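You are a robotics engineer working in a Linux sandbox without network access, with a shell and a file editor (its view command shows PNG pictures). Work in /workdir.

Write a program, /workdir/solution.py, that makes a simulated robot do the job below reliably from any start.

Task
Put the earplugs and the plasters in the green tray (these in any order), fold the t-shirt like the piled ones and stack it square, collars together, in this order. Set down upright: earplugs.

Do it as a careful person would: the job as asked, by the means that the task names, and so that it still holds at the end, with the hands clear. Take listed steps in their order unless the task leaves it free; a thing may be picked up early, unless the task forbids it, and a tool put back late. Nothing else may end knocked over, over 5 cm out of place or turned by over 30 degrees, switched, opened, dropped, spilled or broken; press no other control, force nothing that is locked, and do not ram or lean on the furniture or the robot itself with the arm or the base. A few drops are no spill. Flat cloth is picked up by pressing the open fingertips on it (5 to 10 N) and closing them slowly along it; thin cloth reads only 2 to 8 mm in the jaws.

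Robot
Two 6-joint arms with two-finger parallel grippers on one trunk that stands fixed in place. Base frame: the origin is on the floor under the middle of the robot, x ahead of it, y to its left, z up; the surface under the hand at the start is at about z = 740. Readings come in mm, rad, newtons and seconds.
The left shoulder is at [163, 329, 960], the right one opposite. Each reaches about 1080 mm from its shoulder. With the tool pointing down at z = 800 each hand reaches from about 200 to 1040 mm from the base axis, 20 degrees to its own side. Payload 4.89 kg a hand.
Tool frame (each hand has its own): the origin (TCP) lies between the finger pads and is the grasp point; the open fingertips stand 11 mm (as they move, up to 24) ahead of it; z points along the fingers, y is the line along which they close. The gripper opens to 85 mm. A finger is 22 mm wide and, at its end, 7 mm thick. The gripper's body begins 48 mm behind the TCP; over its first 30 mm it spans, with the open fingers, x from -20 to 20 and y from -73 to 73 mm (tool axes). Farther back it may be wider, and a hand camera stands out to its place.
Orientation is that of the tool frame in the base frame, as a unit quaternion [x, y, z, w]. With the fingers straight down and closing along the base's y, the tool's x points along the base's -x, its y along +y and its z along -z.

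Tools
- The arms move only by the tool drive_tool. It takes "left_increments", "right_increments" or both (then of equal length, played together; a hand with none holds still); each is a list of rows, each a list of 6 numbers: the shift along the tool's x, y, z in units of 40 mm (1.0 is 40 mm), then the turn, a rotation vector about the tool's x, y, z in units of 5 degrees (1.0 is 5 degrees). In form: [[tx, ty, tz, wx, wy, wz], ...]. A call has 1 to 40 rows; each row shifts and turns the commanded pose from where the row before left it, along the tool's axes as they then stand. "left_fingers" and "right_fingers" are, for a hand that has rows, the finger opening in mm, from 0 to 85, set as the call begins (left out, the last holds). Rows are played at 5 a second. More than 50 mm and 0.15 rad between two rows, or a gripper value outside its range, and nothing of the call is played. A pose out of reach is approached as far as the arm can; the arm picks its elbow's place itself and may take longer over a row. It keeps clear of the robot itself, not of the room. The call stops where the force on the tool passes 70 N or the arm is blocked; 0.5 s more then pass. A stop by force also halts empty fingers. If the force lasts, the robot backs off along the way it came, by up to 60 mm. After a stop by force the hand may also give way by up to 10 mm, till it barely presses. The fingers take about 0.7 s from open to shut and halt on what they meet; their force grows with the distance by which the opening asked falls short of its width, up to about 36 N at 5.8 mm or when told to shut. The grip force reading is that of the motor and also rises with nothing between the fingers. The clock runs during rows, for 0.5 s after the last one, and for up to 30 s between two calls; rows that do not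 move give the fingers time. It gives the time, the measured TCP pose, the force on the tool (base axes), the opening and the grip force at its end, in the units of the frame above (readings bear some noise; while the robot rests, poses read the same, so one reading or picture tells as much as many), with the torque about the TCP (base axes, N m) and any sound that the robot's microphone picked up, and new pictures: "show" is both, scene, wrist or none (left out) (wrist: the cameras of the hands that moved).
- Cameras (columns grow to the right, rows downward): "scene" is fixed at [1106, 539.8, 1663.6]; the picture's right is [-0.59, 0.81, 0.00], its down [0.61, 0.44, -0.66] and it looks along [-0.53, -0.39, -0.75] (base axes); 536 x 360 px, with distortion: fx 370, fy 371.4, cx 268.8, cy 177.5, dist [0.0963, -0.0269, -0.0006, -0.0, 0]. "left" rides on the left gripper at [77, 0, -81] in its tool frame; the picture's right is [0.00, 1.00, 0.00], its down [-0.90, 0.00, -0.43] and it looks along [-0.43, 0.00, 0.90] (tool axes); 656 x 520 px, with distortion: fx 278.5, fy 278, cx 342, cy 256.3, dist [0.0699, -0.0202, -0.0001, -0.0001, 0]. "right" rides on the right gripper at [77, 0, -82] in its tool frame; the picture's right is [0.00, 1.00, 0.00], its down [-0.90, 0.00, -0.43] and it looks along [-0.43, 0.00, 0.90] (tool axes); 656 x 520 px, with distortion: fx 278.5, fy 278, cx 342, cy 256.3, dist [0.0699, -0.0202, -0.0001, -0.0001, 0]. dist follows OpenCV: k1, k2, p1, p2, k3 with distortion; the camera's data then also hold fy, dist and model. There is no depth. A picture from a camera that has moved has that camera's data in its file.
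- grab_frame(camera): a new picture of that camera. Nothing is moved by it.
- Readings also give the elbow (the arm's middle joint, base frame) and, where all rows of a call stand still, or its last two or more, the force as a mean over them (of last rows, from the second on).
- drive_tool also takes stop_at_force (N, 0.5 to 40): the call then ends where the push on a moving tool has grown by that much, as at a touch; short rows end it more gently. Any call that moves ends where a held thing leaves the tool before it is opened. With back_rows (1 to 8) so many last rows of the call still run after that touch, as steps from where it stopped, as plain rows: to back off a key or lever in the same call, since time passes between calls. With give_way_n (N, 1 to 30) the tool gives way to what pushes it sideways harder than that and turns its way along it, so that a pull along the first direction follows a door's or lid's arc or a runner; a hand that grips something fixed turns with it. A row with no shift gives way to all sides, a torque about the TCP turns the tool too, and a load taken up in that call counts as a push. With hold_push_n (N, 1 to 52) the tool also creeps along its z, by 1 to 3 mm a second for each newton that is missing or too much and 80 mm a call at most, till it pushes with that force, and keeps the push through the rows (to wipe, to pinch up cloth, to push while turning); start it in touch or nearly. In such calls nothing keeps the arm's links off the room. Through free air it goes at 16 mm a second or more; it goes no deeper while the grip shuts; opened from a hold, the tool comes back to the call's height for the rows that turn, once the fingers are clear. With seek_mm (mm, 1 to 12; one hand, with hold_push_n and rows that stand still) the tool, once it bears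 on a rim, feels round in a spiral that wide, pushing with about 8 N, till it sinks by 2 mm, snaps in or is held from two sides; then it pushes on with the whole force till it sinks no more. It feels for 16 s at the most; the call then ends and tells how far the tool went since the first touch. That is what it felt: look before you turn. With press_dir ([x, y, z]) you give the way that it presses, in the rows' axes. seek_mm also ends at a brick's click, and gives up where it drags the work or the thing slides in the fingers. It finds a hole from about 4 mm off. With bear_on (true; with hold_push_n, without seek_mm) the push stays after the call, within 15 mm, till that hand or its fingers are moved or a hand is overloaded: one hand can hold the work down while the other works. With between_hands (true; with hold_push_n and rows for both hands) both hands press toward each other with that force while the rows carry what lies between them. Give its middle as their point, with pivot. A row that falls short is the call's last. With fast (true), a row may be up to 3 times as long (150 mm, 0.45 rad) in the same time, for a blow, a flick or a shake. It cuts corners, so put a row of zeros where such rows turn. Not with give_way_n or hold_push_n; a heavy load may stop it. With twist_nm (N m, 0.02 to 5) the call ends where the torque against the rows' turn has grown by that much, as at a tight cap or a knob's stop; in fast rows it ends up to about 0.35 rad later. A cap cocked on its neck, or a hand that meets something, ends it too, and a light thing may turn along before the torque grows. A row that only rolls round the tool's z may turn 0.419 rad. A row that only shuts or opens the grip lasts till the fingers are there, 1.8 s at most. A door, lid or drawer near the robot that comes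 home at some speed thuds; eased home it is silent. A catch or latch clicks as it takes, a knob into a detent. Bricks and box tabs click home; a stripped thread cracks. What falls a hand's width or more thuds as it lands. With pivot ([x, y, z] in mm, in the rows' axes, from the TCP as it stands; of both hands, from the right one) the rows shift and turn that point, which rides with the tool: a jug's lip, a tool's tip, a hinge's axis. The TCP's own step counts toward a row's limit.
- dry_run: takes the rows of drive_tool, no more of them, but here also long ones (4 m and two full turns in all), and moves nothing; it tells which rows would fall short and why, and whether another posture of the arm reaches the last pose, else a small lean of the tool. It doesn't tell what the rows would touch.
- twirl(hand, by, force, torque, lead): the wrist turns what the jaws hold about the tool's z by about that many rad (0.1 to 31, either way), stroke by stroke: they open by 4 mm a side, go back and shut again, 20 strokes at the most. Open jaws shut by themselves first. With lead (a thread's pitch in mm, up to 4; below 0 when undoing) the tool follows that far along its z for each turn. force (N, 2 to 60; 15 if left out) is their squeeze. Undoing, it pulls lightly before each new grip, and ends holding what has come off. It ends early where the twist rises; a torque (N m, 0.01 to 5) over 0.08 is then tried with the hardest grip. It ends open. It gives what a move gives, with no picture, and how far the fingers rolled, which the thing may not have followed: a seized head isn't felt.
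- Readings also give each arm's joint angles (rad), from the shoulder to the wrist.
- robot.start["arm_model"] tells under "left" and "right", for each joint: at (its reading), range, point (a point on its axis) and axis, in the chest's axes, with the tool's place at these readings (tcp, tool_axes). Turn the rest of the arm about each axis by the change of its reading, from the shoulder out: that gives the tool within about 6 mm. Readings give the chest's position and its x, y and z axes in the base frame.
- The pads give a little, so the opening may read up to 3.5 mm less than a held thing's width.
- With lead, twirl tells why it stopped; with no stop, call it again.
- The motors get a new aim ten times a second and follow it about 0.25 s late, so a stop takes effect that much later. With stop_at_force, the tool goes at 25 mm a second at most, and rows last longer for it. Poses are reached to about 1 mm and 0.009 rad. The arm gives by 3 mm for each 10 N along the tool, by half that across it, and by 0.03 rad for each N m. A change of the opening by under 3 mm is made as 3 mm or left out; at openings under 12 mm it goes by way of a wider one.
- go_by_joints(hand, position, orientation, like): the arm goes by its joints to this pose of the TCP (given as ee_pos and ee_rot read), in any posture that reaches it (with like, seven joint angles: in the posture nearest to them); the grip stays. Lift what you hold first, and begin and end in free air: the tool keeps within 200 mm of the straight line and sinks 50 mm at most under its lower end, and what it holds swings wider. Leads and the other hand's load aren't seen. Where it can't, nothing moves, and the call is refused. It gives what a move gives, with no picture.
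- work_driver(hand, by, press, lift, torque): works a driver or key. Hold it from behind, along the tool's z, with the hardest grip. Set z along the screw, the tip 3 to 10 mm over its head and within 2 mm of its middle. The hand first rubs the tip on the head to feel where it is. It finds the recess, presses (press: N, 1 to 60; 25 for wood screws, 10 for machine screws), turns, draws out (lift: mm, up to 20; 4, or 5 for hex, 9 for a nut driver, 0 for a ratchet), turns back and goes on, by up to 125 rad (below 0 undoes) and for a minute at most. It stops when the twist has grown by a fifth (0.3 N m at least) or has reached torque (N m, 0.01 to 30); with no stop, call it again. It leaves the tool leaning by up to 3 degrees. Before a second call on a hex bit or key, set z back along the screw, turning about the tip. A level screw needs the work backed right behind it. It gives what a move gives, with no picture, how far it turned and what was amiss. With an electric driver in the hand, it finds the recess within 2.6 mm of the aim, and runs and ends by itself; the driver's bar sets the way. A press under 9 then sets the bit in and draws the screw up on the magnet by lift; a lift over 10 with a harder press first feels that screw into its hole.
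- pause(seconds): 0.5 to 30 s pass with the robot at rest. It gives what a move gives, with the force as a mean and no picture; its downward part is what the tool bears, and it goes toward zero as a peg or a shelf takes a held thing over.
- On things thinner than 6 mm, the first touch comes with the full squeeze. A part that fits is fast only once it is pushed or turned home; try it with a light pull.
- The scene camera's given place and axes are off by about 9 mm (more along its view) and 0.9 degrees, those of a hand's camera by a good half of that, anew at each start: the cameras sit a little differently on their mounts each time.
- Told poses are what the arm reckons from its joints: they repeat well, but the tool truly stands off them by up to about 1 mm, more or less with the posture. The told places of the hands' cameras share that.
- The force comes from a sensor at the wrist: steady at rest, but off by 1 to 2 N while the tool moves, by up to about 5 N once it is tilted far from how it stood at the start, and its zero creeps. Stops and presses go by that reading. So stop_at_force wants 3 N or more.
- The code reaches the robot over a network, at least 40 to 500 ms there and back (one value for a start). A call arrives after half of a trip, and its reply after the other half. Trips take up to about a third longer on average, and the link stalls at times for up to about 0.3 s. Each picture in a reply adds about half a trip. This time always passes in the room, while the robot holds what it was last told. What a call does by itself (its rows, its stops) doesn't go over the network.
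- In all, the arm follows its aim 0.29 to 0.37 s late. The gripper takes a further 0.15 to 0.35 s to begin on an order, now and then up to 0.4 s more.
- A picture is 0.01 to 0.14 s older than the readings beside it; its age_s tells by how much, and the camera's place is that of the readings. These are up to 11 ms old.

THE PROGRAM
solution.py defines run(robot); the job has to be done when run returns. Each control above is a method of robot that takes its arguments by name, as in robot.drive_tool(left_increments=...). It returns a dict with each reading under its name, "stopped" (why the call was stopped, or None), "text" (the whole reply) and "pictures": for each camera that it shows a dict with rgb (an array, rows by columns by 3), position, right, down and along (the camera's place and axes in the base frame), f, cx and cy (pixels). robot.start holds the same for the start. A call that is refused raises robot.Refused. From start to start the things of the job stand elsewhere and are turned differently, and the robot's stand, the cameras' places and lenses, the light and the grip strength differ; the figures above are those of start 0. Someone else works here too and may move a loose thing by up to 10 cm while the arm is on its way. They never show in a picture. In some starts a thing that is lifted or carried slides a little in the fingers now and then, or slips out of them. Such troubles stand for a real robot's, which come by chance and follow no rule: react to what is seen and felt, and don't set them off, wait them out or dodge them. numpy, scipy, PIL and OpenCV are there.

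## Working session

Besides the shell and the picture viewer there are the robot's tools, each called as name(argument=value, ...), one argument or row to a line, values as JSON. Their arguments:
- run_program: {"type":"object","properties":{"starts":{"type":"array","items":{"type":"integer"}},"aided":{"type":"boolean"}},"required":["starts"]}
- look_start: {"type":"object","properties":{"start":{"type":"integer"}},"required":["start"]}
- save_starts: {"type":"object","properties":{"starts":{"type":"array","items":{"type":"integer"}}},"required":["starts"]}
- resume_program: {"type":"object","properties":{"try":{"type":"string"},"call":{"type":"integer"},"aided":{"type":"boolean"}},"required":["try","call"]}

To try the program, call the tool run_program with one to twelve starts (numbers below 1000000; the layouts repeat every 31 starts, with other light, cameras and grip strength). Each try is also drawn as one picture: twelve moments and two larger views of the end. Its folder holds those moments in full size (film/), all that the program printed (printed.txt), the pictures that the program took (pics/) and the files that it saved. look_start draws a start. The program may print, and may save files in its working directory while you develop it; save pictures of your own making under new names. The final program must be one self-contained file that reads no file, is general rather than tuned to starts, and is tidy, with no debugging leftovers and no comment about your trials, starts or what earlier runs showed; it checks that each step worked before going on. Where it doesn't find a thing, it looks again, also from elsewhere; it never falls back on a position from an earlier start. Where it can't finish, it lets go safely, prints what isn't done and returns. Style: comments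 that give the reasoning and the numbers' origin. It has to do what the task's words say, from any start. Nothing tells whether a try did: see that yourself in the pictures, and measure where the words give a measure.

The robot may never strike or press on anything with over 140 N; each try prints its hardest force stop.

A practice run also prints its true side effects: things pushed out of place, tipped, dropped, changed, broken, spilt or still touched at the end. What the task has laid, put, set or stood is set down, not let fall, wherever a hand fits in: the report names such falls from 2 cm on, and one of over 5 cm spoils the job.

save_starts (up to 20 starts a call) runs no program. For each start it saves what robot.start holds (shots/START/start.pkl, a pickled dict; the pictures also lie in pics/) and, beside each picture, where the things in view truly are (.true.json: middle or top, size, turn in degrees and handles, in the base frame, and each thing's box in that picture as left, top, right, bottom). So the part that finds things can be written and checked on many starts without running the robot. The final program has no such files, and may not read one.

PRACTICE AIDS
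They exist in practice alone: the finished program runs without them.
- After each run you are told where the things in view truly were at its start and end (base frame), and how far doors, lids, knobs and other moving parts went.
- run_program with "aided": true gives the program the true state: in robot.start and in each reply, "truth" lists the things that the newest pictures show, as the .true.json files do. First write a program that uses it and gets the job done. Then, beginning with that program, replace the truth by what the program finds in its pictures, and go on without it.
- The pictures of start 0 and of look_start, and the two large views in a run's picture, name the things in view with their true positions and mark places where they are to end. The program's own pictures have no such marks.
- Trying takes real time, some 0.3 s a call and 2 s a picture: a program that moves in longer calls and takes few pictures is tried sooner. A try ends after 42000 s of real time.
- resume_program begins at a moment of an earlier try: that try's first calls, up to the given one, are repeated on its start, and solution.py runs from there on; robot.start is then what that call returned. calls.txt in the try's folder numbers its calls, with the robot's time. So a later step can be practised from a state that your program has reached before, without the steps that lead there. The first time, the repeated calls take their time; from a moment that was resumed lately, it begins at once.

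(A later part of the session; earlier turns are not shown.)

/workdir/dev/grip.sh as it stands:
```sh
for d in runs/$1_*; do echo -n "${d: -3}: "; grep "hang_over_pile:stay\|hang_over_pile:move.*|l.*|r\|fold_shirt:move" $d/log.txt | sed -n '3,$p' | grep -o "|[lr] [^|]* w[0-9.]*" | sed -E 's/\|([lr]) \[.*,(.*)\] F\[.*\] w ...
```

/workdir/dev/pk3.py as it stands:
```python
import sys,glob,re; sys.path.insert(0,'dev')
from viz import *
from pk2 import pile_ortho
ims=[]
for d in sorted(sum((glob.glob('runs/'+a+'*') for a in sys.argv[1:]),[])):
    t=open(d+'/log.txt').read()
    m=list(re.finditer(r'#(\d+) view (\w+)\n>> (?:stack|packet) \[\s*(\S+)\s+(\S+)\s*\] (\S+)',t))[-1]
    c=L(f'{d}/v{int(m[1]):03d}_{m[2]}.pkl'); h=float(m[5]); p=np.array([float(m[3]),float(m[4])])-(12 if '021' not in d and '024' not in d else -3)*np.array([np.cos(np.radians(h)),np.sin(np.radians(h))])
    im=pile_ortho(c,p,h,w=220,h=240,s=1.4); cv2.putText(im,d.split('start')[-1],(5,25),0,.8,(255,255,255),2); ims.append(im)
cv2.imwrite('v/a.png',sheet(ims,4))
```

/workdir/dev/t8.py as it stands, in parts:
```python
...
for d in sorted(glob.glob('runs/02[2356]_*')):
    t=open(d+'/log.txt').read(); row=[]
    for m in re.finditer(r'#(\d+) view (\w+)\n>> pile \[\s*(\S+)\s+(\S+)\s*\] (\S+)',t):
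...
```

run_program(
  starts=[182,183,184,185,186,187,188,189,190,191,192,193],
  aided=true,
)

```text
start 182: the program ran to its end; ended at 227 s after 95 calls; force stops 0; side effects: none; picture: runs/028_start182/film.png
truly, at the start (base frame, mm): earplugs middle [728.0, 339.0, 766.0], turned -121.0 degrees; green tray top [598.0, 310.0, 744.0], turned -90.0 degrees; plasters middle [779.0, -344.0, 762.0], turned -72.0 degrees; orange t-shirt middle [807.0, -29.0, 750.0], its own corners (two of the hem, then the upper outer ends) [[550.0, 156.0, 742.0], [574.0, -318.0, 750.0], [947.0, -343.0, 743.0], [871.0, 338.0, 766.0]], the middle of its top edge [1035.0, 14.0, 742.0], 70% lying open; green tray middle [598.0, 310.0, 755.0], turned -90.0 degrees
truly, at the end (base frame, mm): earplugs middle [599.0, 344.0, 770.0], turned -76.0 degrees; green tray top [598.0, 310.0, 744.0], turned -90.0 degrees; plasters middle [598.0, 277.0, 766.0], turned -57.0 degrees; orange t-shirt middle [706.0, -569.0, 792.0], its own corners (two of the hem, then the upper outer ends) [[842.0, -490.0, 789.0], [826.0, -597.0, 792.0], [796.0, -567.0, 789.0], [799.0, -592.0, 806.0]], the middle of its top edge [887.0, -542.0, 781.0], 28% lying open; folded orange t-shirt middle [726.0, -570.0, 769.0], turned -85.0 degrees; folded orange t-shirt middle [734.0, -568.0, 749.0], turned -88.0 degrees; green tray middle [598.0, 310.0, 755.0], turned -90.0 degrees

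start 183: the program ran to its end; ended at 189 s after 86 calls; force stops 0; side effects: none; picture: runs/028_start183/film.png
truly, at the start (base frame, mm): earplugs middle [697.0, 383.0, 766.0], turned 60.0 degrees; green tray top [548.0, 410.0, 744.0], turned -90.0 degrees; plasters middle [740.0, -246.0, 762.0], turned -66.0 degrees; orange t-shirt middle [757.0, 71.0, 750.0], its own corners (two of the hem, then the upper outer ends) [[500.0, 256.0, 742.0], [524.0, -218.0, 750.0], [897.0, -243.0, 743.0], [821.0, 438.0, 766.0]], the middle of its top edge [985.0, 114.0, 742.0], 70% lying open; green tray middle [548.0, 410.0, 755.0], turned -90.0 degrees; folded orange t-shirt middle [751.0, -478.0, 769.0], turned -79.0 degrees; folded orange t-shirt middle [755.0, -478.0, 749.0], turned -82.0 degrees
truly, at the end (base frame, mm): earplugs middle [548.0, 445.0, 770.0], turned 46.0 degrees; green tray top [548.0, 410.0, 744.0], turned -90.0 degrees; plasters middle [548.0, 375.0, 766.0], turned -51.0 degrees; orange t-shirt middle [727.0, -479.0, 793.0], its own corners (two of the hem, then the upper outer ends) [[845.0, -411.0, 787.0], [844.0, -494.0, 795.0], [807.0, -467.0, 795.0], [818.0, -513.0, 811.0]], the middle of its top edge [907.0, -448.0, 781.0], 28% lying open; green tray middle [548.0, 410.0, 755.0], turned -90.0 degrees; folded orange t-shirt middle [748.0, -476.0, 769.0], turned -80.0 degrees; folded orange t-shirt middle [750.0, -476.0, 749.0], turned -80.0 degrees

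start 184: the program ran to its end; ended at 186 s after 80 calls; force stops 0; side effects: none; picture: runs/028_start184/film.png
truly, at the start (base frame, mm): earplugs middle [778.0, 359.0, 766.0], turned 62.0 degrees; green tray top [598.0, 260.0, 744.0], turned -90.0 degrees; plasters middle [745.0, -391.0, 762.0], turned -101.0 degrees; orange t-shirt middle [807.0, -79.0, 750.0], its own corners (two of the hem, then the upper outer ends) [[550.0, 106.0, 742.0], [574.0, -368.0, 750.0], [947.0, -393.0, 743.0], [871.0, 288.0, 766.0]], the middle of its top edge [1035.0, -36.0, 742.0], 70% lying open; green tray middle [598.0, 260.0, 755.0], turned -90.0 degrees; folded orange t-shirt middle [769.0, -606.0, 769.0], turned -82.0 degrees; folded orange t-shirt middle [774.0, -605.0, 749.0], turned -85.0 degrees
truly, at the end (base frame, mm): earplugs middle [598.0, 294.0, 770.0], turned 62.0 degrees; green tray top [598.0, 260.0, 744.0], turned -90.0 degrees; plasters middle [598.0, 224.0, 766.0], turned -100.0 degrees; orange t-shirt middle [739.0, -597.0, 793.0], its own corners (two of the hem, then the upper outer ends) [[862.0, -542.0, 789.0], [846.0, -634.0, 785.0], [847.0, -587.0, 794.0], [837.0, -571.0, 805.0]], the middle of its top edge [920.0, -573.0, 781.0], 29% lying open; folded orange t-shirt middle [754.0, -598.0, 769.0], turned -83.0 degrees; folded orange t-shirt middle [757.0, -591.0, 749.0], turned -84.0 degrees

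start 185: the program ran to its end; ended at 202 s after 87 calls; force stops 0; side effects: none; picture: runs/028_start185/film.png
truly, at the start (base frame, mm): earplugs middle [675.0, 392.0, 766.0], turned -103.0 degrees; green tray top [548.0, 360.0, 744.0], turned -90.0 degrees; plasters middle [601.0, -328.0, 762.0], turned -88.0 degrees; orange t-shirt middle [757.0, 21.0, 750.0], its own corners (two of the hem, then the upper outer ends) [[500.0, 206.0, 742.0], [524.0, -268.0, 750.0], [897.0, -293.0, 743.0], [821.0, 388.0, 766.0]], the middle of its top edge [985.0, 64.0, 742.0], 70% lying open; green tray middle [548.0, 360.0, 755.0], turned -90.0 degrees
truly, at the end (base frame, mm): earplugs middle [551.0, 391.0, 770.0], turned -58.0 degrees; green tray top [548.0, 360.0, 744.0], turned -90.0 degrees; plasters middle [549.0, 326.0, 766.0], turned -89.0 degrees; orange t-shirt middle [654.0, -535.0, 792.0], its own corners (two of the hem, then the upper outer ends) [[796.0, -459.0, 788.0], [777.0, -575.0, 793.0], [743.0, -539.0, 787.0], [763.0, -518.0, 795.0]], the middle of its top edge [837.0, -536.0, 781.0], 30% lying open; folded orange t-shirt middle [672.0, -534.0, 769.0], turned -88.0 degrees; folded orange t-shirt middle [674.0, -534.0, 749.0], turned -88.0 degrees; green tray middle [548.0, 360.0, 755.0], turned -90.0 degrees

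start 186: the program ran to its end; ended at 208 s after 88 calls; force stops 0; side effects: none; picture: runs/028_start186/film.png
truly, at the start (base frame, mm): earplugs middle [814.0, 331.0, 766.0], turned -122.0 degrees; green tray top [598.0, 210.0, 744.0], turned -90.0 degrees; plasters middle [726.0, -457.0, 762.0], turned -109.0 degrees; orange t-shirt middle [807.0, -129.0, 750.0], its own corners (two of the hem, then the upper outer ends) [[550.0, 56.0, 742.0], [574.0, -418.0, 750.0], [947.0, -443.0, 743.0], [871.0, 238.0, 766.0]], the middle of its top edge [1035.0, -86.0, 742.0], 70% lying open; green tray middle [598.0, 210.0, 755.0], turned -90.0 degrees
truly, at the end (base frame, mm): earplugs middle [599.0, 245.0, 770.0], turned -123.0 degrees; green tray top [598.0, 210.0, 744.0], turned -90.0 degrees; plasters middle [598.0, 176.0, 766.0], turned -109.0 degrees; orange t-shirt middle [759.0, -672.0, 794.0], its own corners (two of the hem, then the upper outer ends) [[884.0, -556.0, 785.0], [866.0, -684.0, 793.0], [835.0, -680.0, 800.0], [854.0, -682.0, 806.0]], the middle of its top edge [937.0, -643.0, 781.0], 28% lying open

start 187: the program ran to its end; ended at 185 s after 80 calls; force stops 0; side effects: none; picture: runs/028_start187/film.png
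truly, at the start (base frame, mm): earplugs middle [705.0, 324.0, 766.0], turned -100.0 degrees; green tray top [548.0, 310.0, 744.0], turned -90.0 degrees; plasters middle [674.0, -347.0, 762.0], turned -101.0 degrees; orange t-shirt middle [757.0, -29.0, 750.0], its own corners (two of the hem, then the upper outer ends) [[500.0, 156.0, 742.0], [524.0, -318.0, 750.0], [897.0, -343.0, 743.0], [821.0, 338.0, 766.0]], the middle of its top edge [985.0, 14.0, 742.0], 70% lying open; green tray middle [548.0, 310.0, 755.0], turned -90.0 degrees; folded orange t-shirt middle [729.0, -563.0, 769.0], turned -79.0 degrees; folded orange t-shirt middle [734.0, -563.0, 749.0], turned -82.0 degrees
truly, at the end (base frame, mm): earplugs middle [548.0, 344.0, 770.0], turned -100.0 degrees; green tray top [548.0, 310.0, 744.0], turned -90.0 degrees; plasters middle [548.0, 275.0, 766.0], turned -102.0 degrees; orange t-shirt middle [703.0, -554.0, 793.0], its own corners (two of the hem, then the upper outer ends) [[830.0, -469.0, 794.0], [838.0, -576.0, 788.0], [796.0, -543.0, 787.0], [799.0, -562.0, 801.0]], the middle of its top edge [882.0, -530.0, 781.0], 28% lying open; folded orange t-shirt middle [720.0, -554.0, 769.0], turned -81.0 degrees; folded orange t-shirt middle [724.0, -552.0, 749.0], turned -83.0 degrees; green tray middle [548.0, 310.0, 755.0], turned -90.0 degrees

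start 188: the program ran to its end; ended at 228 s after 102 calls; force stops 0; side effects: none; picture: runs/028_start188/film.png
truly, at the start (base frame, mm): earplugs middle [642.0, 412.0, 766.0], turned 82.0 degrees; green tray top [498.0, 310.0, 744.0], turned -90.0 degrees; plasters middle [718.0, -364.0, 762.0], turned -105.0 degrees; orange t-shirt middle [707.0, -29.0, 750.0], its own corners (two of the hem, then the upper outer ends) [[450.0, 156.0, 742.0], [474.0, -318.0, 750.0], [847.0, -343.0, 743.0], [771.0, 338.0, 766.0]], the middle of its top edge [935.0, 14.0, 742.0], 70% lying open; green tray middle [498.0, 310.0, 755.0], turned -90.0 degrees; barrier cream pot middle [1040.0, 550.0, 795.0], turned -78.0 degrees
truly, at the end (base frame, mm): earplugs middle [497.0, 344.0, 770.0], turned 81.0 degrees; green tray top [498.0, 310.0, 744.0], turned -90.0 degrees; plasters middle [497.0, 273.0, 766.0], turned -84.0 degrees; orange t-shirt middle [606.0, -556.0, 792.0], its own corners (two of the hem, then the upper outer ends) [[749.0, -508.0, 794.0], [714.0, -611.0, 792.0], [713.0, -574.0, 790.0], [704.0, -583.0, 802.0]], the middle of its top edge [788.0, -565.0, 781.0], 30% lying open; folded orange t-shirt middle [628.0, -565.0, 749.0], turned -96.0 degrees; green tray middle [498.0, 310.0, 755.0], turned -90.0 degrees
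Not done: the stack is not neat, as the folded shirt is 25 mm off the pile's size or place.

start 189: the program ran to its end; ended at 195 s after 87 calls; force stops 0; side effects: none; picture: runs/028_start189/film.png
truly, at the start (base frame, mm): earplugs middle [790.0, 375.0, 766.0], turned -117.0 degrees; green tray top [598.0, 360.0, 744.0], turned -90.0 degrees; plasters middle [736.0, -309.0, 762.0], turned -104.0 degrees; orange t-shirt middle [807.0, 21.0, 750.0], its own corners (two of the hem, then the upper outer ends) [[550.0, 206.0, 742.0], [574.0, -268.0, 750.0], [947.0, -293.0, 743.0], [871.0, 388.0, 766.0]], the middle of its top edge [1035.0, 64.0, 742.0], 70% lying open; green tray middle [598.0, 360.0, 755.0], turned -90.0 degrees
truly, at the end (base frame, mm): earplugs middle [599.0, 396.0, 770.0], turned -162.0 degrees; green tray top [598.0, 360.0, 744.0], turned -90.0 degrees; plasters middle [598.0, 328.0, 766.0], turned -102.0 degrees; orange t-shirt middle [731.0, -549.0, 793.0], its own corners (two of the hem, then the upper outer ends) [[854.0, -437.0, 782.0], [834.0, -563.0, 786.0], [818.0, -519.0, 784.0], [830.0, -539.0, 798.0]], the middle of its top edge [908.0, -501.0, 781.0], 29% lying open; green tray middle [598.0, 360.0, 755.0], turned -90.0 degrees; folded orange t-shirt middle [756.0, -542.0, 769.0], turned -75.0 degrees; folded orange t-shirt middle [759.0, -545.0, 749.0], turned -77.0 degrees

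start 190: the program ran to its end; ended at 201 s after 80 calls; force stops 0; side effects: none; picture: runs/028_start190/film.png
truly, at the start (base frame, mm): earplugs middle [723.0, 398.0, 766.0], turned -102.0 degrees; green tray top [548.0, 410.0, 744.0], turned -90.0 degrees; plasters middle [672.0, -244.0, 762.0], turned -67.0 degrees; orange t-shirt middle [757.0, 71.0, 750.0], its own corners (two of the hem, then the upper outer ends) [[500.0, 256.0, 742.0], [524.0, -218.0, 750.0], [897.0, -243.0, 743.0], [821.0, 438.0, 766.0]], the middle of its top edge [985.0, 114.0, 742.0], 70% lying open; green tray middle [548.0, 410.0, 755.0], turned -90.0 degrees
truly, at the end (base frame, mm): earplugs middle [549.0, 445.0, 770.0], turned -132.0 degrees; green tray top [548.0, 410.0, 744.0], turned -90.0 degrees; plasters middle [548.0, 375.0, 766.0], turned -63.0 degrees; orange t-shirt middle [649.0, -496.0, 793.0], its own corners (two of the hem, then the upper outer ends) [[779.0, -403.0, 790.0], [758.0, -494.0, 798.0], [741.0, -467.0, 790.0], [739.0, -503.0, 810.0]], the middle of its top edge [825.0, -465.0, 781.0], 28% lying open; folded orange t-shirt middle [670.0, -493.0, 769.0], turned -79.0 degrees; green tray middle [548.0, 410.0, 755.0], turned -90.0 degrees; folded orange t-shirt middle [672.0, -491.0, 749.0], turned -80.0 degrees

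start 191: the program ran to its end; ended at 196 s after 88 calls; force stops 0; side effects: none; picture: runs/028_start191/film.png
truly, at the start (base frame, mm): earplugs middle [698.0, 370.0, 766.0], turned 35.0 degrees; green tray top [548.0, 260.0, 744.0], turned -90.0 degrees; plasters middle [684.0, -399.0, 762.0], turned -60.0 degrees; orange t-shirt middle [757.0, -79.0, 750.0], its own corners (two of the hem, then the upper outer ends) [[500.0, 106.0, 742.0], [524.0, -368.0, 750.0], [897.0, -393.0, 743.0], [821.0, 288.0, 766.0]], the middle of its top edge [985.0, -36.0, 742.0], 70% lying open; green tray middle [548.0, 260.0, 755.0], turned -90.0 degrees
truly, at the end (base frame, mm): earplugs middle [549.0, 293.0, 770.0], turned 34.0 degrees; green tray top [548.0, 260.0, 744.0], turned -90.0 degrees; plasters middle [547.0, 226.0, 766.0], turned -60.0 degrees; orange t-shirt middle [653.0, -620.0, 793.0], its own corners (two of the hem, then the upper outer ends) [[780.0, -554.0, 797.0], [764.0, -630.0, 801.0], [741.0, -610.0, 790.0], [754.0, -638.0, 812.0]], the middle of its top edge [832.0, -626.0, 781.0], 29% lying open; folded orange t-shirt middle [670.0, -616.0, 769.0], turned -87.0 degrees; folded orange t-shirt middle [675.0, -616.0, 749.0], turned -88.0 degrees

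start 192: the program ran to its end; ended at 181 s after 82 calls; force stops 0; side effects: none; picture: runs/028_start192/film.png
truly, at the start (base frame, mm): earplugs middle [691.0, 436.0, 766.0], turned -1.0 degrees; green tray top [548.0, 360.0, 744.0], turned -90.0 degrees; plasters middle [738.0, -271.0, 762.0], turned -86.0 degrees; orange t-shirt middle [757.0, 21.0, 750.0], its own corners (two of the hem, then the upper outer ends) [[500.0, 206.0, 742.0], [524.0, -268.0, 750.0], [897.0, -293.0, 743.0], [821.0, 388.0, 766.0]], the middle of its top edge [985.0, 64.0, 742.0], 70% lying open; green tray middle [548.0, 360.0, 755.0], turned -90.0 degrees
truly, at the end (base frame, mm): earplugs middle [548.0, 394.0, 770.0], turned 29.0 degrees; green tray top [548.0, 360.0, 744.0], turned -90.0 degrees; plasters middle [551.0, 324.0, 766.0], turned -127.0 degrees; orange t-shirt middle [707.0, -520.0, 792.0], its own corners (two of the hem, then the upper outer ends) [[835.0, -433.0, 784.0], [826.0, -534.0, 794.0], [789.0, -513.0, 785.0], [801.0, -518.0, 801.0]], the middle of its top edge [887.0, -483.0, 781.0], 29% lying open; green tray middle [548.0, 360.0, 755.0], turned -90.0 degrees; folded orange t-shirt middle [727.0, -516.0, 769.0], turned -77.0 degrees; folded orange t-shirt middle [729.0, -516.0, 749.0], turned -79.0 degrees

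start 193: the program ran to its end; ended at 188 s after 80 calls; force stops 0; side effects: none; picture: runs/028_start193/film.png
truly, at the start (base frame, mm): earplugs middle [744.0, 378.0, 766.0], turned -67.0 degrees; green tray top [598.0, 360.0, 744.0], turned -90.0 degrees; plasters middle [802.0, -314.0, 762.0], turned -93.0 degrees; orange t-shirt middle [807.0, 21.0, 750.0], its own corners (two of the hem, then the upper outer ends) [[550.0, 206.0, 742.0], [574.0, -268.0, 750.0], [947.0, -293.0, 743.0], [871.0, 388.0, 766.0]], the middle of its top edge [1035.0, 64.0, 742.0], 70% lying open; green tray middle [598.0, 360.0, 755.0], turned -90.0 degrees
truly, at the end (base frame, mm): earplugs middle [598.0, 394.0, 770.0], turned -52.0 degrees; green tray top [598.0, 360.0, 744.0], turned -90.0 degrees; plasters middle [599.0, 328.0, 766.0], turned -94.0 degrees; orange t-shirt middle [721.0, -539.0, 794.0], its own corners (two of the hem, then the upper outer ends) [[841.0, -444.0, 791.0], [855.0, -545.0, 789.0], [806.0, -510.0, 784.0], [811.0, -553.0, 808.0]], the middle of its top edge [895.0, -493.0, 781.0], 28% lying open; folded orange t-shirt middle [737.0, -539.0, 769.0], turned -76.0 degrees; green tray middle [598.0, 360.0, 755.0], turned -90.0 degrees; folded orange t-shirt middle [739.0, -539.0, 749.0], turned -78.0 degrees
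```

```bash
cd /workdir; bash dev/grip.sh 028; python3 dev/pk2.py 028; cp v/a.png v/b.png; python3 dev/pk3.py 028
```

```text
182: l6.3 r7.3 l6.3@787 r6.6@783 l5.9@1159 r6.3@1158 l6.3@800 r6.3@798  [374.6 288.4] over [-3.1 3.1] [ 5.6 -0.7] print [5.2 1.5]
183: l6.5 r6.8 l6.0@787 r6.8@783 l6.0@1158 r6.5@1157 l6.0@799 r6.5@799  [370.5 284.9] over [-8.4 3.4] [ 6.9 -4.5] print [11.2 -1.5]
184: l7.7 r6.4 l7.2@789 r6.4@786 l6.7@1159 r6.4@1158 l7.2@800 r6.4@798  [373.8 293.3] over [-5. 3.6] [6.8 3.8] print [13.2 7. ]
185: l6.9 r7.1 l6.4@789 r6.9@783 l6.4@1161 r6.4@1157 l6.9@799 r6.4@798  [373.1 306.8] over [-7.4 6.3] [ 8.5 14.5] print [ 9.2 -0.1]
186: l6.0 r6.5 l6.0@787 r6.5@784 l5.5@1157 r6.5@1156 l6.0@800 r6.5@798  [369.2 288. ] over [-11.4 3.1] [ 8.6 -1.1] print [ 9. -0.2]
187: l6.8 r7.6 l6.4@788 r7.2@783 l6.4@1158 r6.8@1159 l6.8@798 r6.8@799  [366.9 283.7] over [-9.9 4.5] [ 4.7 -6.8] print [12.2 2.3]
188: l7.2 r5.5 l6.8@789 r5.2@783 l6.5@1155 r5.2@1155 l6.5@799 r5.2@799  [374.4 311.1] over [-5.1 12.1] [ 7.4 13. ] print [6.2 5.2]
189: l7.1 r4.7 r60.1 r5.9 l6.8@787 r4.7@784 l6.8 r4.7 r60.5 r5.9 l6.8@795 r5.9@786 l6.5@1156 r5.9@1158 l6.5@800 r5.9@798  [379.9 294.8] over [-10.8 -0.7] [18.7 9.6] print [-1.7 1.9]
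190: l6.7 r6.3 l6.3@788 r6.1@784 l6.1@1158 r6.1@1156 l6.3@801 r6.1@797  [371.1 282.6] over [-8.4 -3.8] [7.5 0.4] print [6.8 2.1]
191: l6.5 r6.0 l6.0@788 r6.0@784 l6.0@1157 r6.0@1159 l6.0@800 r6.0@798  [375.1 284.2] over [-4.2 -5.7] [7.2 3.8] print [10.4 -6.1]
192: l8.0 r6.1 l7.6@788 r6.1@782 l7.2@1158 r6.1@1157 l7.6@800 r6.1@797  [372.7 289.8] over [-3.5 3.2] [4.2 0.6] print [12.3 -1.8]
193: l7.3 r7.6 l6.9@786 r7.3@784 l6.3@1158 r6.3@1159 l6.9@800 r6.3@799  [367.4 293.4] over [-5.1 8.2] [ 0.5 -0.9] print [ 4.4 -2.7]
```

View /workdir/v/b.png

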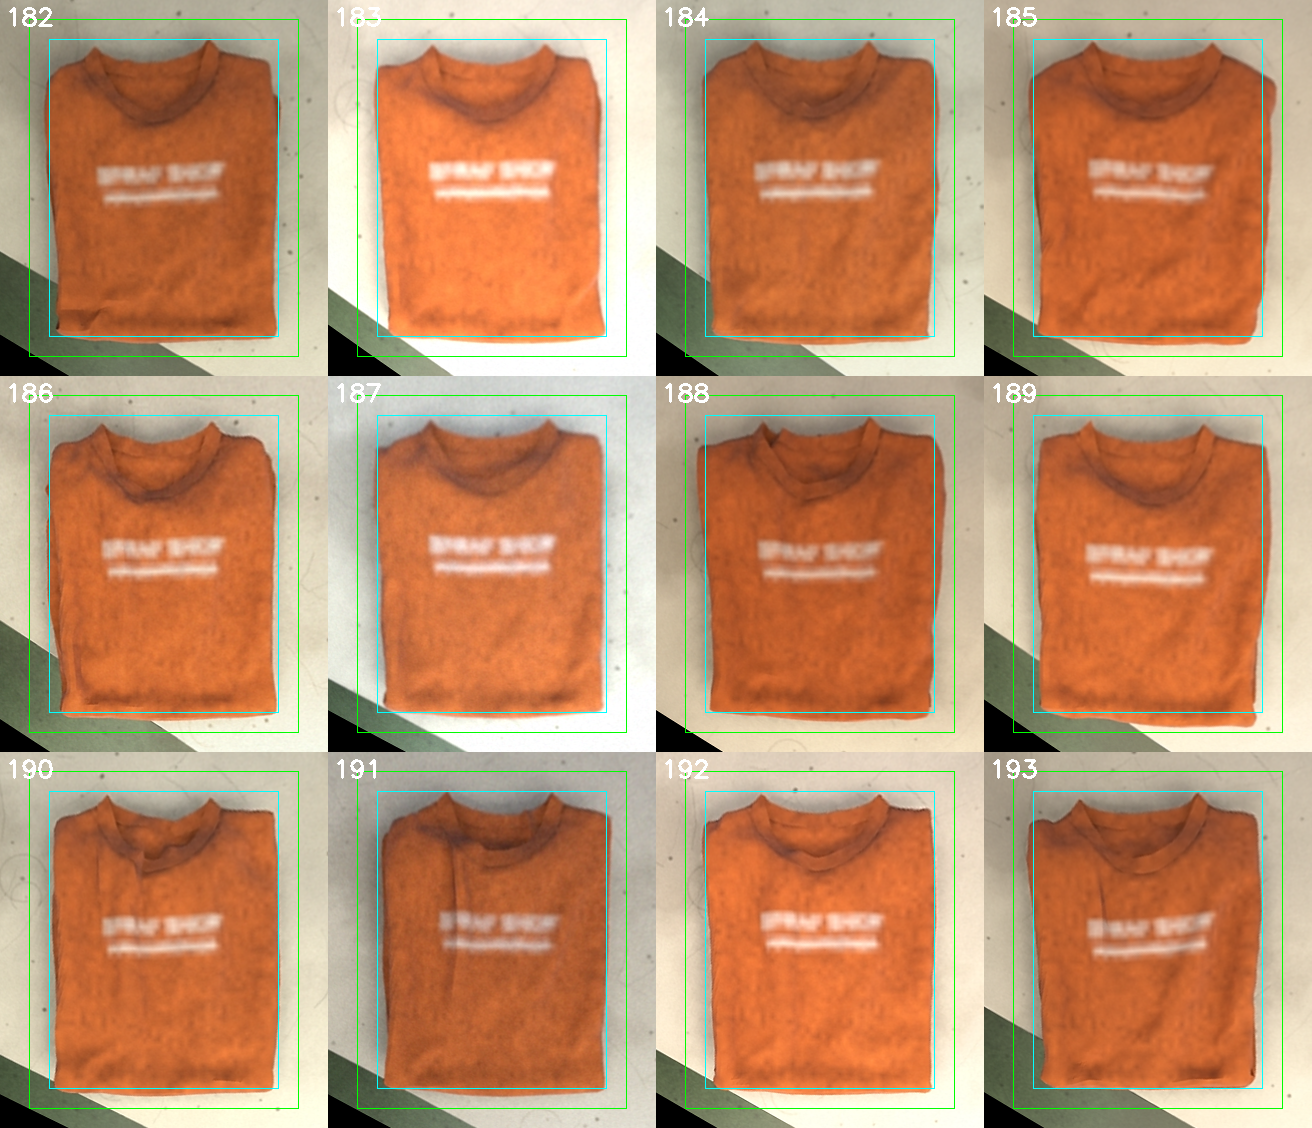

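```bash
cd /workdir; for d in runs/02[568]_*; do echo -n "${d: -3}: "; grep ">> strip\|>> size" $d/log.txt | sed -E 's/ +/ /g; s/>> strip.* len/len/; s/>> size//' | tr '\n' ' '; echo; done; grep -c "Looking again\|While laying" runs/028*/printed.txt; grep ">> pile" runs/028*/log.txt | sed -E 's/.*start//; s/\/log.txt//' | tr '\n' ';'
```

```text
158: len 687.4 w [268 264 261 261 255 253] mark [-169.9 2.6]  [371.2 296.7] over [-4.6 1.7] [3.8 9.1] print [11. -6.9] -1.6 
159: len 686.2 w [263 263 262 261 257 260] mark [-169.2 5.2]  [374.1 290.4] over [-2.7 5.4] [ 4.8 -1. ] print [12.6 -6.4] -0.4 
160: len 691.4 w [266 266 264 264 260 260] mark [-174. 12.3]  [402.1 389.6] over [ 11.6 247.6] [ 18.5 -144. ] print [ 10.5 185.2] 26.6 
161: len 686.6 w [262 265 267 261 257 258] mark [-168.6 7.7]  [385.2 306.9] over [ 9.1 10.9] [ 4.2 10. ] print [17.5 6.2] 1.3 
162: len 686.2 w [262 259 261 261 262 262] mark [-170.6 5.1]  [372.4 291.4] over [-3.8 8.1] [ 4.2 -2.7] print [12.9 -8.5] -1.1 
163: len 690.0 w [262 265 265 263 259 263] mark [-170.8 7. ]  [365.2 302.8] over [-10.7 9.4] [3.9 7.4] print [8.4 2. ] -2.7 
164: len 691.7 w [266 269 271 267 263 262] mark [-173.2 4. ]  [368.1 296.4] over [-6.8 3.6] [3. 6.8] print [12. -7.1] -0.7 
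165: len 690.7 w [265 263 262 264 262 263] mark [-170.7 7.1]  [370.7 281.5] over [-4.7 -0.3] [ 3.3 -4.2] print [12.3 -3.6] 1.0 
166: len 685.5 w [268 270 269 263 260 264] mark [-169.7 4. ]  [369.3 288.6] over [-7.7 2.5] [5. 0.1] print [11.7 -5.5] 1.0 
167: len 690.3 w [261 261 256 258 257 253] mark [-172.3 3.3]  [371.4 319.6] over [-7.6 11.3] [ 7. 22.3] print [5.9 8.6] -0.3 
168: len 693.0 w [266 266 262 262 264 266] mark [-172.2 3.3]  [364.5 288.2] over [-10.9 2.3] [ 3.4 -0.1] print [ 8.6 -3. ] -1.1 
169: len 686.5 w [262 264 264 264 261 264] mark [-168.7 5.2]  [370.3 295.4] over [-5.2 7.2] [3.5 2.1] print [11.4 -0.4] -0.9 
170: len 689.7 w [263 265 266 263 259 260] mark [-172.1 5.5]  [386.4 303.4] over [ 1. -2.6] [13.4 20. ] print [ 5. -11.8] 
171: len 682.9 w [250 253 254 255 253 259] mark [-165.3 0.7] 
172: len 690.1 w [262 260 261 261 257 255] mark [-171.9 8.1]  [364.7 285.2] over [-6.9 -3.3] [-0.5 2.5] print [11.3 -6.4] 
173: len 690.3 w [271 273 271 268 260 263] mark [-170.9 11.5]  [375.8 319.1] over [ 3.4 17.6] [ 0.4 15.5] print [12.8 3.3] 
174: len 692.3 w [260 264 269 269 266 262] mark [-172. 8.5]  [368.5 292.8] over [-8.4 9.6] [ 5. -2.8] print [ 1.8 12.1] 
175: len 687.2 w [261 260 258 261 259 257] mark [-169.9 4.7]  [371.7 291. ] over [-3.9 2.3] [3.6 2.7] print [13.2 -3.3] 
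176: len 687.4 w [252 256 256 258 254 261] mark [-168.9 0.4]  [371.8 284.8] over [-3.2 -5.1] [3. 3.8] print [ 16. -12.2] 
177: len 689.4 w [257 258 261 261 260 264] mark [-171.8 5.6]  [375.2 299.8] over [ 0.2 11.9] [3.1 1.9] print [ 8.8 -4.1] 
178: len 689.4 w [256 256 259 263 257 257] mark [-170.5 8.1]  [370.7 292.8] over [-14.6 5.2] [13.3 1.6] print [5.5 1.1] 
179: len 688.4 w [266 265 270 266 262 261] mark [-170.2 8.5]  [380.7 298.4] over [-1.8 10.9] [10.5 1.5] print [ 5.1 13.3] 
180: len 689.3 w [267 264 263 264 267 268] mark [-168.3 2.2]  [368.3 281.9] over [-10. -2.4] [ 6.3 -1.7] print [10.7 -3.2] 
181: len 686.1 w [264 264 262 260 259 257] mark [-168.7 5.8]  [384.4 294. ] over [3.7 9.2] [ 8.8 -1.2] print [6.9 8.3] 
182: len 688.9 w [259 260 259 264 260 262] mark [-171.4 4.6]  [374.6 288.4] over [-3.1 3.1] [ 5.6 -0.7] print [5.2 1.5] 
183: len 685.3 w [262 262 262 262 260 263] mark [-168.4 4.4]  [370.5 284.9] over [-8.4 3.4] [ 6.9 -4.5] print [11.2 -1.5] 
184: len 689.5 w [270 272 275 269 264 259] mark [-171.1 9. ]  [373.8 293.3] over [-5. 3.6] [6.8 3.8] print [13.2 7. ] 
185: len 686.6 w [268 268 268 268 265 260] mark [-169.5 11. ]  [373.1 306.8] over [-7.4 6.3] [ 8.5 14.5] print [ 9.2 -0.1] 
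186: len 690.1 w [263 262 263 261 259 260] mark [-170.6 7.9]  [369.2 288. ] over [-11.4 3.1] [ 8.6 -1.1] print [ 9. -0.2] 
187: len 683.7 w [268 264 264 264 261 262] mark [-167.5 6.2]  [366.9 283.7] over [-9.9 4.5] [ 4.7 -6.8] print [12.2 2.3] 
188: len 690.7 w [271 271 272 264 260 260] mark [-172.3 8.6]  [374.4 311.1] over [-5.1 12.1] [ 7.4 13. ] print [6.2 5.2] 
189: len 690.8 w [266 266 268 265 261 261] mark [-172.4 9.2]  [379.9 294.8] over [-10.8 -0.7] [18.7 9.6] print [-1.7 1.9] 
190: len 690.8 w [268 269 267 262 258 260] mark [-171.8 7.8]  [371.1 282.6] over [-8.4 -3.8] [7.5 0.4] print [6.8 2.1] 
191: len 685.3 w [263 264 265 262 258 260] mark [-169.6 6.6]  [375.1 284.2] over [-4.2 -5.7] [7.2 3.8] print [10.4 -6.1] 
192: len 689.1 w [270 272 270 266 263 264] mark [-170.5 2.1]  [372.7 289.8] over [-3.5 3.2] [4.2 0.6] print [12.3 -1.8] 
193: len 691.3 w [258 258 259 255 259 260] mark [-172.7 2.2]  [367.4 293.4] over [-5.1 8.2] [ 0.5 -0.9] print [ 4.4 -2.7] 
runs/028_start182/printed.txt:0
runs/028_start183/printed.txt:0
runs/028_start184/printed.txt:0
runs/028_start185/printed.txt:0
runs/028_start186/printed.txt:0
runs/028_start187/printed.txt:0
runs/028_start188/printed.txt:0
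runs/028_start189/printed.txt:0
runs/028_start190/printed.txt:0
runs/028_start191/printed.txt:0
runs/028_start192/printed.txt:0
runs/028_start193/printed.txt:0
182:>> pile [ 738.  -579.4] 6.3 shear 2.3;182:>> pile [ 670.1 -452.2] 29.7 shear 30.7;182:>> pile [ 711.6 -532.4] 28.5 shear 6.0;182:>> pile [ 667.2 -450.1] 30.2 shear 6.6;183:>> pile [ 753.5 -476. ] 9.9 shear 0.9;183:>> pile [ 670.1 -426.9] 35.1 shear -0.4;184:>> pile [ 771.9 -607.3] 7.4 shear 2.5;184:>> pile [ 670.1 -456.9] 34.4 shear 1.5;185:>> pile [ 679.5 -541.3] 1.5 shear 3.1;185:>> pile [ 673.5 -431.5] 26.8 shear 3.9;185:>> pile [ 666.9 -422.4] 29.8 shear 3.8;186:>> pile [ 801.  -682.6] 9.5 shear 3.1;186:>> pile [ 672.4 -473.5] 29.5 shear 1.9;186:>> pile [ 667.6 -471.8] 33.7 shear 1.6;187:>> pile [ 731.8 -563.6] 10.0 shear 1.4;187:>> pile [ 672.5 -422.6] 28.0 shear 0.7;188:>> pile [ 623.  -568.1] -4.0 shear 1.4;188:>> pile [ 668.7 -443.2] 31.7 shear 4.2;189:>> pile [ 774.5 -547.2] 16.0 shear 2.1;189:>> pile [ 673.1 -450.8] 34.5 shear 1.1;190:>> pile [ 668.  -495.6] 0.8 shear 1.1;190:>> pile [ 668.8 -421.2] 26.3 shear 1.8;191:>> pile [ 677.  -625.5] 3.7 shear 2.3;191:>> pile [ 676.3 -420.2] 18.0 shear 3.4;191:>> pile [ 665.7 -417.1] 27.9 shear 2.5;192:>> pile [ 742.3 -522.2] 13.9 shear 1.8;192:>> pile [ 671.4 -425.2] 29.4 shear 1.8;193:>> pile [ 753.9 -545.2] 14.7 shear 2.3;193:>> pile [ 670.8 -440.7] 30.0 shear 1.6;
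```

View /workdir/runs/028_start188/film.png

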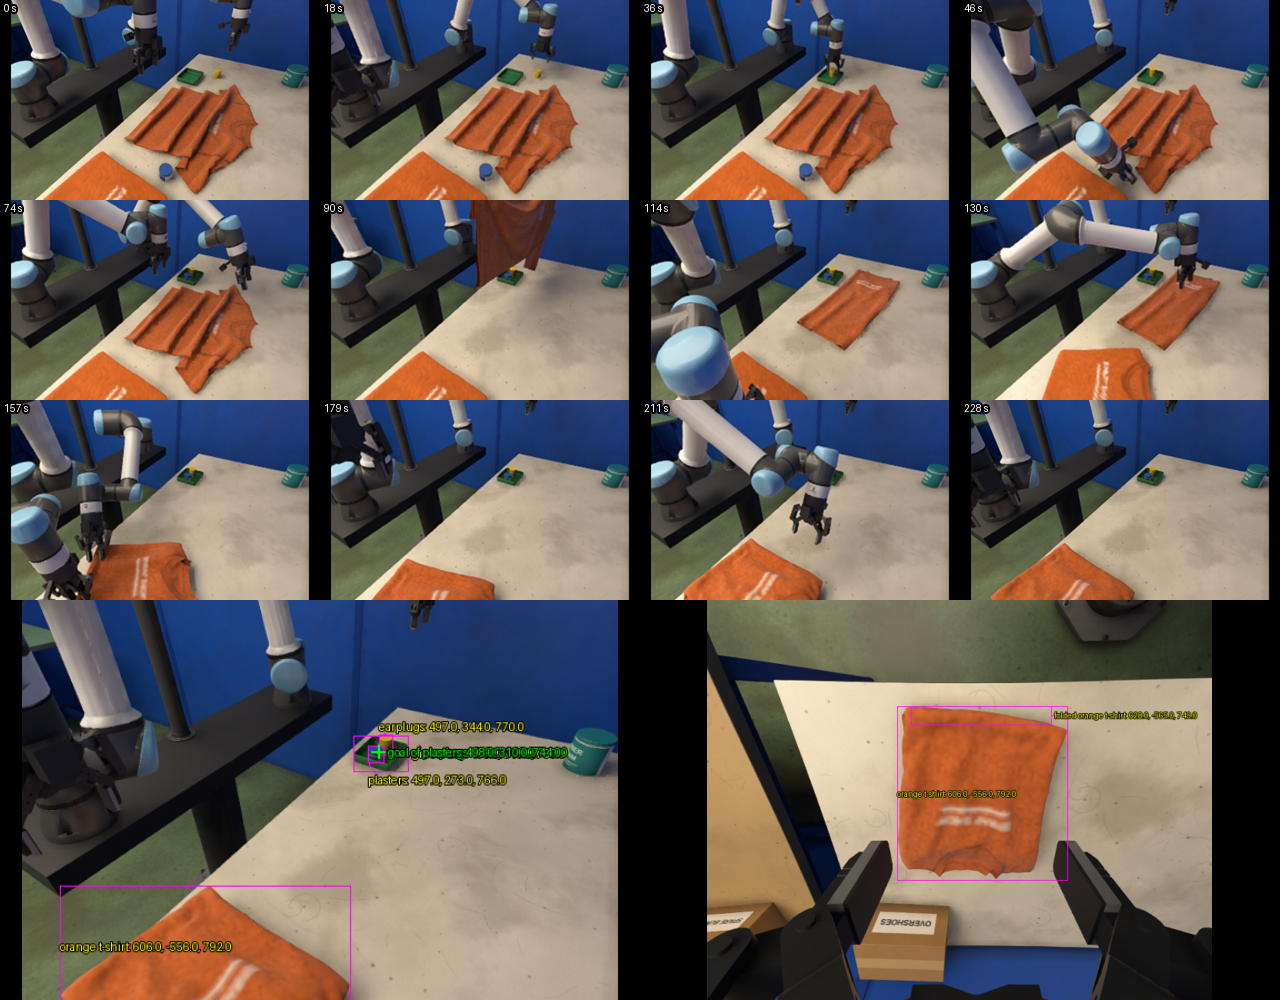

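```bash
cd /workdir; ls runs | wc -l; grep -H "" runs/0[12]*/printed.txt | cut -c1-230 | grep -v "^runs/01[0-6]" | head -60; echo; grep -il "left the tool\|slip" runs/*/log.txt runs/*/calls.txt | head -30
```

```text
166
runs/017_start62/printed.txt:FAILED Trouble("pile can't be seen")
runs/017_start64/printed.txt:FAILED IndexError('Index out of bounds (axis 0)')
runs/020_start105/printed.txt:TROUBLE earplugs not gripped
runs/021_start110/printed.txt:FAILED Trouble('the right hand stopped short of [ 414. -442.  745.]')
runs/021_start111/printed.txt:FAILED Trouble('the right hand stopped short of [ 411. -445.  745.]')
runs/021_start113/printed.txt:FAILED Trouble("the folded shirt is 26 mm off the pile's size or place")
runs/021_start114/printed.txt:Looking again, as the jaws read 0.0 mm where the earplugs should be
runs/021_start128/printed.txt:FAILED Trouble("the folded shirt is 25 mm off the pile's size or place")
runs/022_start124/printed.txt:Folding anew, as stopped in row 3 (right hand): the held thing left the tool; the commanded pose is now the measured one
runs/022_start124/printed.txt:Folding anew, as the side folds are 27 mm off
runs/022_start124/printed.txt:Not done: the t-shirt is not folded and stacked neatly, as the folded shirt is 33 mm off the pile's size or place.
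runs/022_start141/printed.txt:Folding anew, as stopped in row 3 (right hand): the held thing left the tool; the commanded pose is now the measured one
runs/022_start141/printed.txt:Folding anew, as the side folds are 25 mm off
runs/022_start141/printed.txt:Not done: the t-shirt is not folded and stacked neatly, as the folded shirt is 54 mm off the pile's size or place.
runs/022_start144/printed.txt:Folding anew, as stopped in row 3 (right hand): the held thing left the tool; the commanded pose is now the measured one
runs/022_start144/printed.txt:Folding anew, as stopped in row 3 (right hand): the held thing left the tool; the commanded pose is now the measured one
runs/022_start144/printed.txt:Not done: the t-shirt is not folded and stacked neatly, as the right hand stopped short of [ 398. -390. 1200.].
runs/022_start144/printed.txt:Not done: the pile is not back in its place, as the right hand stopped short of [ 398. -390. 1180.].
runs/022_start144/printed.txt:Not done: the tray is not filled, as the left hand stopped short of [ 553.  261. 1000.].
runs/022_start144/printed.txt:Not done: the hands are not parked, as the right hand stopped short of [ 480. -560. 1070.].
runs/022_start145/printed.txt:Folding anew, as stopped in row 3 (right hand): the held thing left the tool; the commanded pose is now the measured one
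runs/022_start145/printed.txt:Folding anew, as the side folds are 29 mm off
runs/022_start145/printed.txt:Not done: the t-shirt is not folded and stacked neatly, as the folded shirt is 52 mm off the pile's size or place.
runs/022_start146/printed.txt:Folding anew, as stopped in row 3 (right hand): the held thing left the tool; the commanded pose is now the measured one
runs/022_start146/printed.txt:Folding anew, as the side folds are 25 mm off
runs/022_start146/printed.txt:Not done: the t-shirt is not folded and stacked neatly, as stopped in row 3 (right hand): the held thing left the tool; the commanded pose is now the measured one.
runs/023_start149/printed.txt:Looking again, as the jaws read 0.0 mm where the earplugs should be
runs/024_start110/printed.txt:[([680.0, -453.0, 769.0], -79.0), ([684.0, -453.0, 749.0], -82.0)]
runs/024_start110/printed.txt:[([680.0, -453.0, 769.0], -79.0), ([684.0, -453.0, 749.0], -82.0)]
runs/024_start111/printed.txt:[([696.0, -627.0, 769.0], -91.0), ([703.0, -627.0, 749.0], -91.0)]
runs/024_start111/printed.txt:[([696.0, -627.0, 769.0], -91.0), ([703.0, -627.0, 749.0], -91.0)]
runs/024_start114/printed.txt:[([652.0, -517.0, 769.0], -97.0), ([655.0, -527.0, 749.0], -98.0)]
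runs/024_start114/printed.txt:[([652.0, -517.0, 769.0], -97.0), ([655.0, -527.0, 749.0], -98.0)]
runs/024_start128/printed.txt:[([655.0, -488.0, 769.0], -91.0), ([660.0, -495.0, 749.0], -93.0)]
runs/024_start128/printed.txt:[([655.0, -488.0, 769.0], -91.0), ([660.0, -495.0, 749.0], -93.0)]
runs/024_start141/printed.txt:[([675.0, -618.0, 769.0], -85.0), ([680.0, -611.0, 749.0], -86.0)]
runs/024_start141/printed.txt:[([675.0, -618.0, 769.0], -85.0), ([680.0, -611.0, 749.0], -86.0)]
runs/024_start144/printed.txt:[([732.0, -628.0, 769.0], -87.0), ([733.0, -632.0, 749.0], -89.0)]
runs/024_start144/printed.txt:[([732.0, -628.0, 769.0], -87.0), ([733.0, -632.0, 749.0], -89.0)]
runs/025_start160/printed.txt:Not done: the pile is not back in its place, as the print on the stack can't be seen.
runs/025_start160/printed.txt:Not done: the stack is not neat, as the print on the stack can't be seen.
runs/025_start167/printed.txt:Not done: the stack is not neat, as the folded shirt is 34 mm off the pile's size or place.
runs/026_start171/printed.txt:Looking again, as the pile can't be seen
runs/026_start171/printed.txt:Looking again, as the pile can't be seen
runs/026_start171/printed.txt:Looking again, as the pile can't be seen
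runs/026_start171/printed.txt:Not done: the t-shirt is not folded and stacked, as the pile can't be seen.
runs/026_start173/printed.txt:Not done: the stack is not neat, as the folded shirt is 33 mm off the pile's size or place.
runs/028_start188/printed.txt:Not done: the stack is not neat, as the folded shirt is 25 mm off the pile's size or place.

runs/011_start52/log.txt
runs/011_start58/log.txt
runs/013_start66/log.txt
runs/013_start75/log.txt
runs/017_start62/log.txt
runs/018_start64/log.txt
runs/018_start67/log.txt
runs/019_start67/log.txt
runs/021_start128/log.txt
runs/022_start124/log.txt
runs/022_start141/log.txt
runs/022_start144/log.txt
runs/022_start145/log.txt
runs/022_start146/log.txt
runs/023_start148/log.txt
runs/023_start149/log.txt
runs/023_start150/log.txt
runs/025_start158/log.txt
runs/025_start162/log.txt
runs/025_start163/log.txt
runs/025_start164/log.txt
runs/025_start168/log.txt
runs/025_start169/log.txt
runs/026_start172/log.txt
runs/026_start175/log.txt
runs/026_start176/log.txt
runs/026_start179/log.txt
runs/026_start180/log.txt
runs/027_start170/log.txt
runs/027_start172/log.txt
```

```bash
cd /workdir; grep -i "left the tool\|slip" runs/0*/log.txt | grep -v "slide_pile\|push_pile" | cut -c1-260 | head -30; echo; grep -h "carry:" runs/02[5-8]*/log.txt | grep -o "w[0-9.]*" | sort | uniq -c | sort -k1 -n -r | head -40 | tr '\n' ' '
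```

```text
runs/011_start52/log.txt:#19 t33 r166 put_in_tray:move |l [547,414,810] F[0,0,0] w0.0 stopped in row 6 (left hand): the held thing left the tool; the commanded pose is now the  [('stopped in row 6 (left hand)', 'the held thing left the tool; the commanded pose
runs/011_start52/log.txt:<run_path>.Trouble: stopped in row 6 (left hand): the held thing left the tool; the commanded pose is now the measured one
runs/011_start58/log.txt:#51 t124 r3316 fold_in_half:move |l [679,-11,888] F[1,-2,-1] w0.0 |r [926,-44,889] F[-2,1,-1] w3.3 stopped in row 5 (left hand): the held thing left the tool; the commanded pose is now the  [('stopped in row 5 (left hand)', 'the held t
runs/011_start58/log.txt:<run_path>.Trouble: stopped in row 5 (left hand): the held thing left the tool; the commanded pose is now the measured one
runs/013_start66/log.txt:#52 t114 r943 draw_pile:move |r [588,-513,842] F[0,0,-1] w85.0 stopped in row 3 (right hand): the held thing left the tool; the commanded pose is now the [('stopped in row 3 (right hand)', 'the held thing left the tool; the commanded p
runs/013_start66/log.txt:<run_path>.Trouble: stopped in row 3 (right hand): the held thing left the tool; the commanded pose is now the measured one
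runs/013_start75/log.txt:#52 t118 r924 draw_pile:move |r [758,-475,852] F[0,0,0] w85.1 stopped in row 3 (right hand): the held thing left the tool; the commanded pose is now the [('stopped in row 3 (right hand)', 'the held thing left the tool; the commanded po
runs/013_start75/log.txt:<run_path>.Trouble: stopped in row 3 (right hand): the held thing left the tool; the commanded pose is now the measured one
runs/017_start62/log.txt:#53 t120 r1025 draw_pile:wipe |r [839,-655,769] F[0,0,0] w72.0 stopped in row 3 (right hand): the held thing left the tool; the commanded pose is now the [('stopped in row 3 (right hand)', 'the held thing left the tool; the commanded p
runs/018_start64/log.txt:#50 t113 r1022 draw_pile:wipe |r [722,-622,767] F[1,0,5] w76.8 stopped in row 3 (right hand): the held thing left the tool; the commanded pose is now the [('stopped in row 3 (right hand)', 'the held thing left the tool; the commanded p
runs/018_start67/log.txt:#50 t124 r1070 draw_pile:wipe |r [746,-624,767] F[1,2,7] w75.6 stopped in row 3 (right hand): the held thing left the tool; the commanded pose is now the [('stopped in row 3 (right hand)', 'the held thing left the tool; the commanded p
runs/018_start67/log.txt:#57 t137 r1118 draw_pile:wipe |r [746,-605,769] F[1,2,8] w67.6 stopped in row 4 (right hand): the held thing left the tool; the commanded pose is now the [('stopped in row 4 (right hand)', 'the held thing left the tool; the commanded p
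runs/019_start67/log.txt:#50 t125 r1005 draw_pile:wipe |r [747,-634,766] F[-1,0,2] w78.5 stopped in row 1 (right hand): the held thing left the tool; the commanded pose is now the [('stopped in row 1 (right hand)', 'the held thing left the tool; the commanded 

    432 w      49 w85.1      44 w85.2      30 w85.3      26 w66.3      25 w64.0      22 w66.5      21 w70.0      21 w43.5      21 w43.2      20 w47.6      19 w47.5      18 w43.7      16 w85.0      16 w66.4      15 w69.9      15 w60.1      15 w42.8      14 w60.4      14 w43.3      13 w46.8      12 w47.7      11 w64.4      10 w60.8       9 w70.4       9 w47.3       9 w47.1       9 w46.7       8 w70.3       8 w60.0       7 w69.8       6 w70.1       6 w66.2       6 w64.8       6 w64.3       6 w59.5       6 w47.4       6 w47.2       6 w43.6       5 w70.5 
```

```bash
cd /workdir; head -40 runs/011_start52/log.txt | cut -c1-200; ls runs | grep -c start52; ls runs | sed 's/.*start//' | sort -n | uniq | tr '\n' ' '
```

```text
>> variant {'TUG_ACROSS': True, 'TUG_INSET': 24, 'TUG_OPENING': 70, 'LAY_SIDES': [(45, 535, 35, -7.5, 0), (340, 240, 45, -7.5, 0), (260, 230, 40, -6.0, 0), (160, 170, 30, -3.0, 0), (72, 82, 20, -1, 6.
#1 t4 r15 survey:move |l [640,280,1180] F[0,0,0] w85.3 |r [660,-460,1110] F[-1,0,-1] w85.3  
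#2 view left
#3 view right
#4 t7 r35 survey:move |l [660,201,1271] F[0,0,0] w85.3 |r [640,-520,1270] F[0,0,0] w85.3  
#5 view left
#6 view right
#7 t11 r56 survey:move |l [599,330,1130] F[0,-1,0] w85.3 |r [620,-470,1179] F[-1,1,0] w85.3  
#8 view left
#9 view right
#10 t17 r86 look_for:move |l [480,559,1071] F[1,0,-1] w85.3 |r [664,-528,1160] F[0,0,0] w85.3  
#11 view right
>> pile [ 663.7 -527.3] -12.1 tray (array([499.8, 361.2]), 90.20914408564568) {'earplugs': array([643.8, 447.5]), 'plasters': array([ 661.9, -286.2])}
#12 t20 r102 put_in_tray:move |l [645,447,845] F[0,0,0] w85.3  
#13 view left
#14 t22 r112 put_in_tray:move |l [644,450,815] F[1,0,0] w66.4  
#15 t25 r125 put_in_tray:feel |l [644,450,764] F[0,0,0] w66.4  
#16 t28 r136 put_in_tray:stay |l [644,450,764] F[0,0,0] w43.5  
#17 t31 r155 look_for:move |r [526,71,1219] F[0,0,-1] w85.3  
#18 view right
#19 t33 r166 put_in_tray:move |l [547,414,810] F[0,0,0] w0.0 stopped in row 6 (left hand): the held thing left the tool; the commanded pose is now the  [('stopped in row 6 (left hand)', 'the held thin
Traceback (most recent call last):
  File "solution.py", line 758, in run
    try: _run0(robot)
         ~~~~~^^^^^^^
  File "solution.py", line 713, in run
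    job.put_in_tray(name)
    ~~~~~~~~~~~~~~~^^^^^^
  File "solution.py", line 565, in put_in_tray
    rig.move({hand: (at(middle, carry), turn)}, {hand: (at(slot, carry), placing)},
    ~~~~~~~~^^^^^^^^^^^^^^^^^^^^^^^^^^^^^^^^^^^^^^^^^^^^^^^^^^^^^^^^^^^^^^^^^^^^^^^
  File "solution.py", line 444, in move
    raise Trouble(self.reading["stopped"])
<run_path>.Trouble: stopped in row 6 (left hand): the held thing left the tool; the commanded pose is now the measured one
4
0 4 6 8 9 13 26 29 31 34 35 40 42 43 44 48 52 55 56 58 60 62 63 64 65 66 67 68 71 75 78 100 101 102 103 104 105 106 107 108 109 110 111 112 113 114 124 128 141 142 144 145 146 147 148 149 150 152 157 158 159 160 161 162 163 164 165 166 167 168 169 170 171 172 173 174 175 176 177 178 179 180 181 182 183 184 185 186 187 188 189 190 191 192 193 
```

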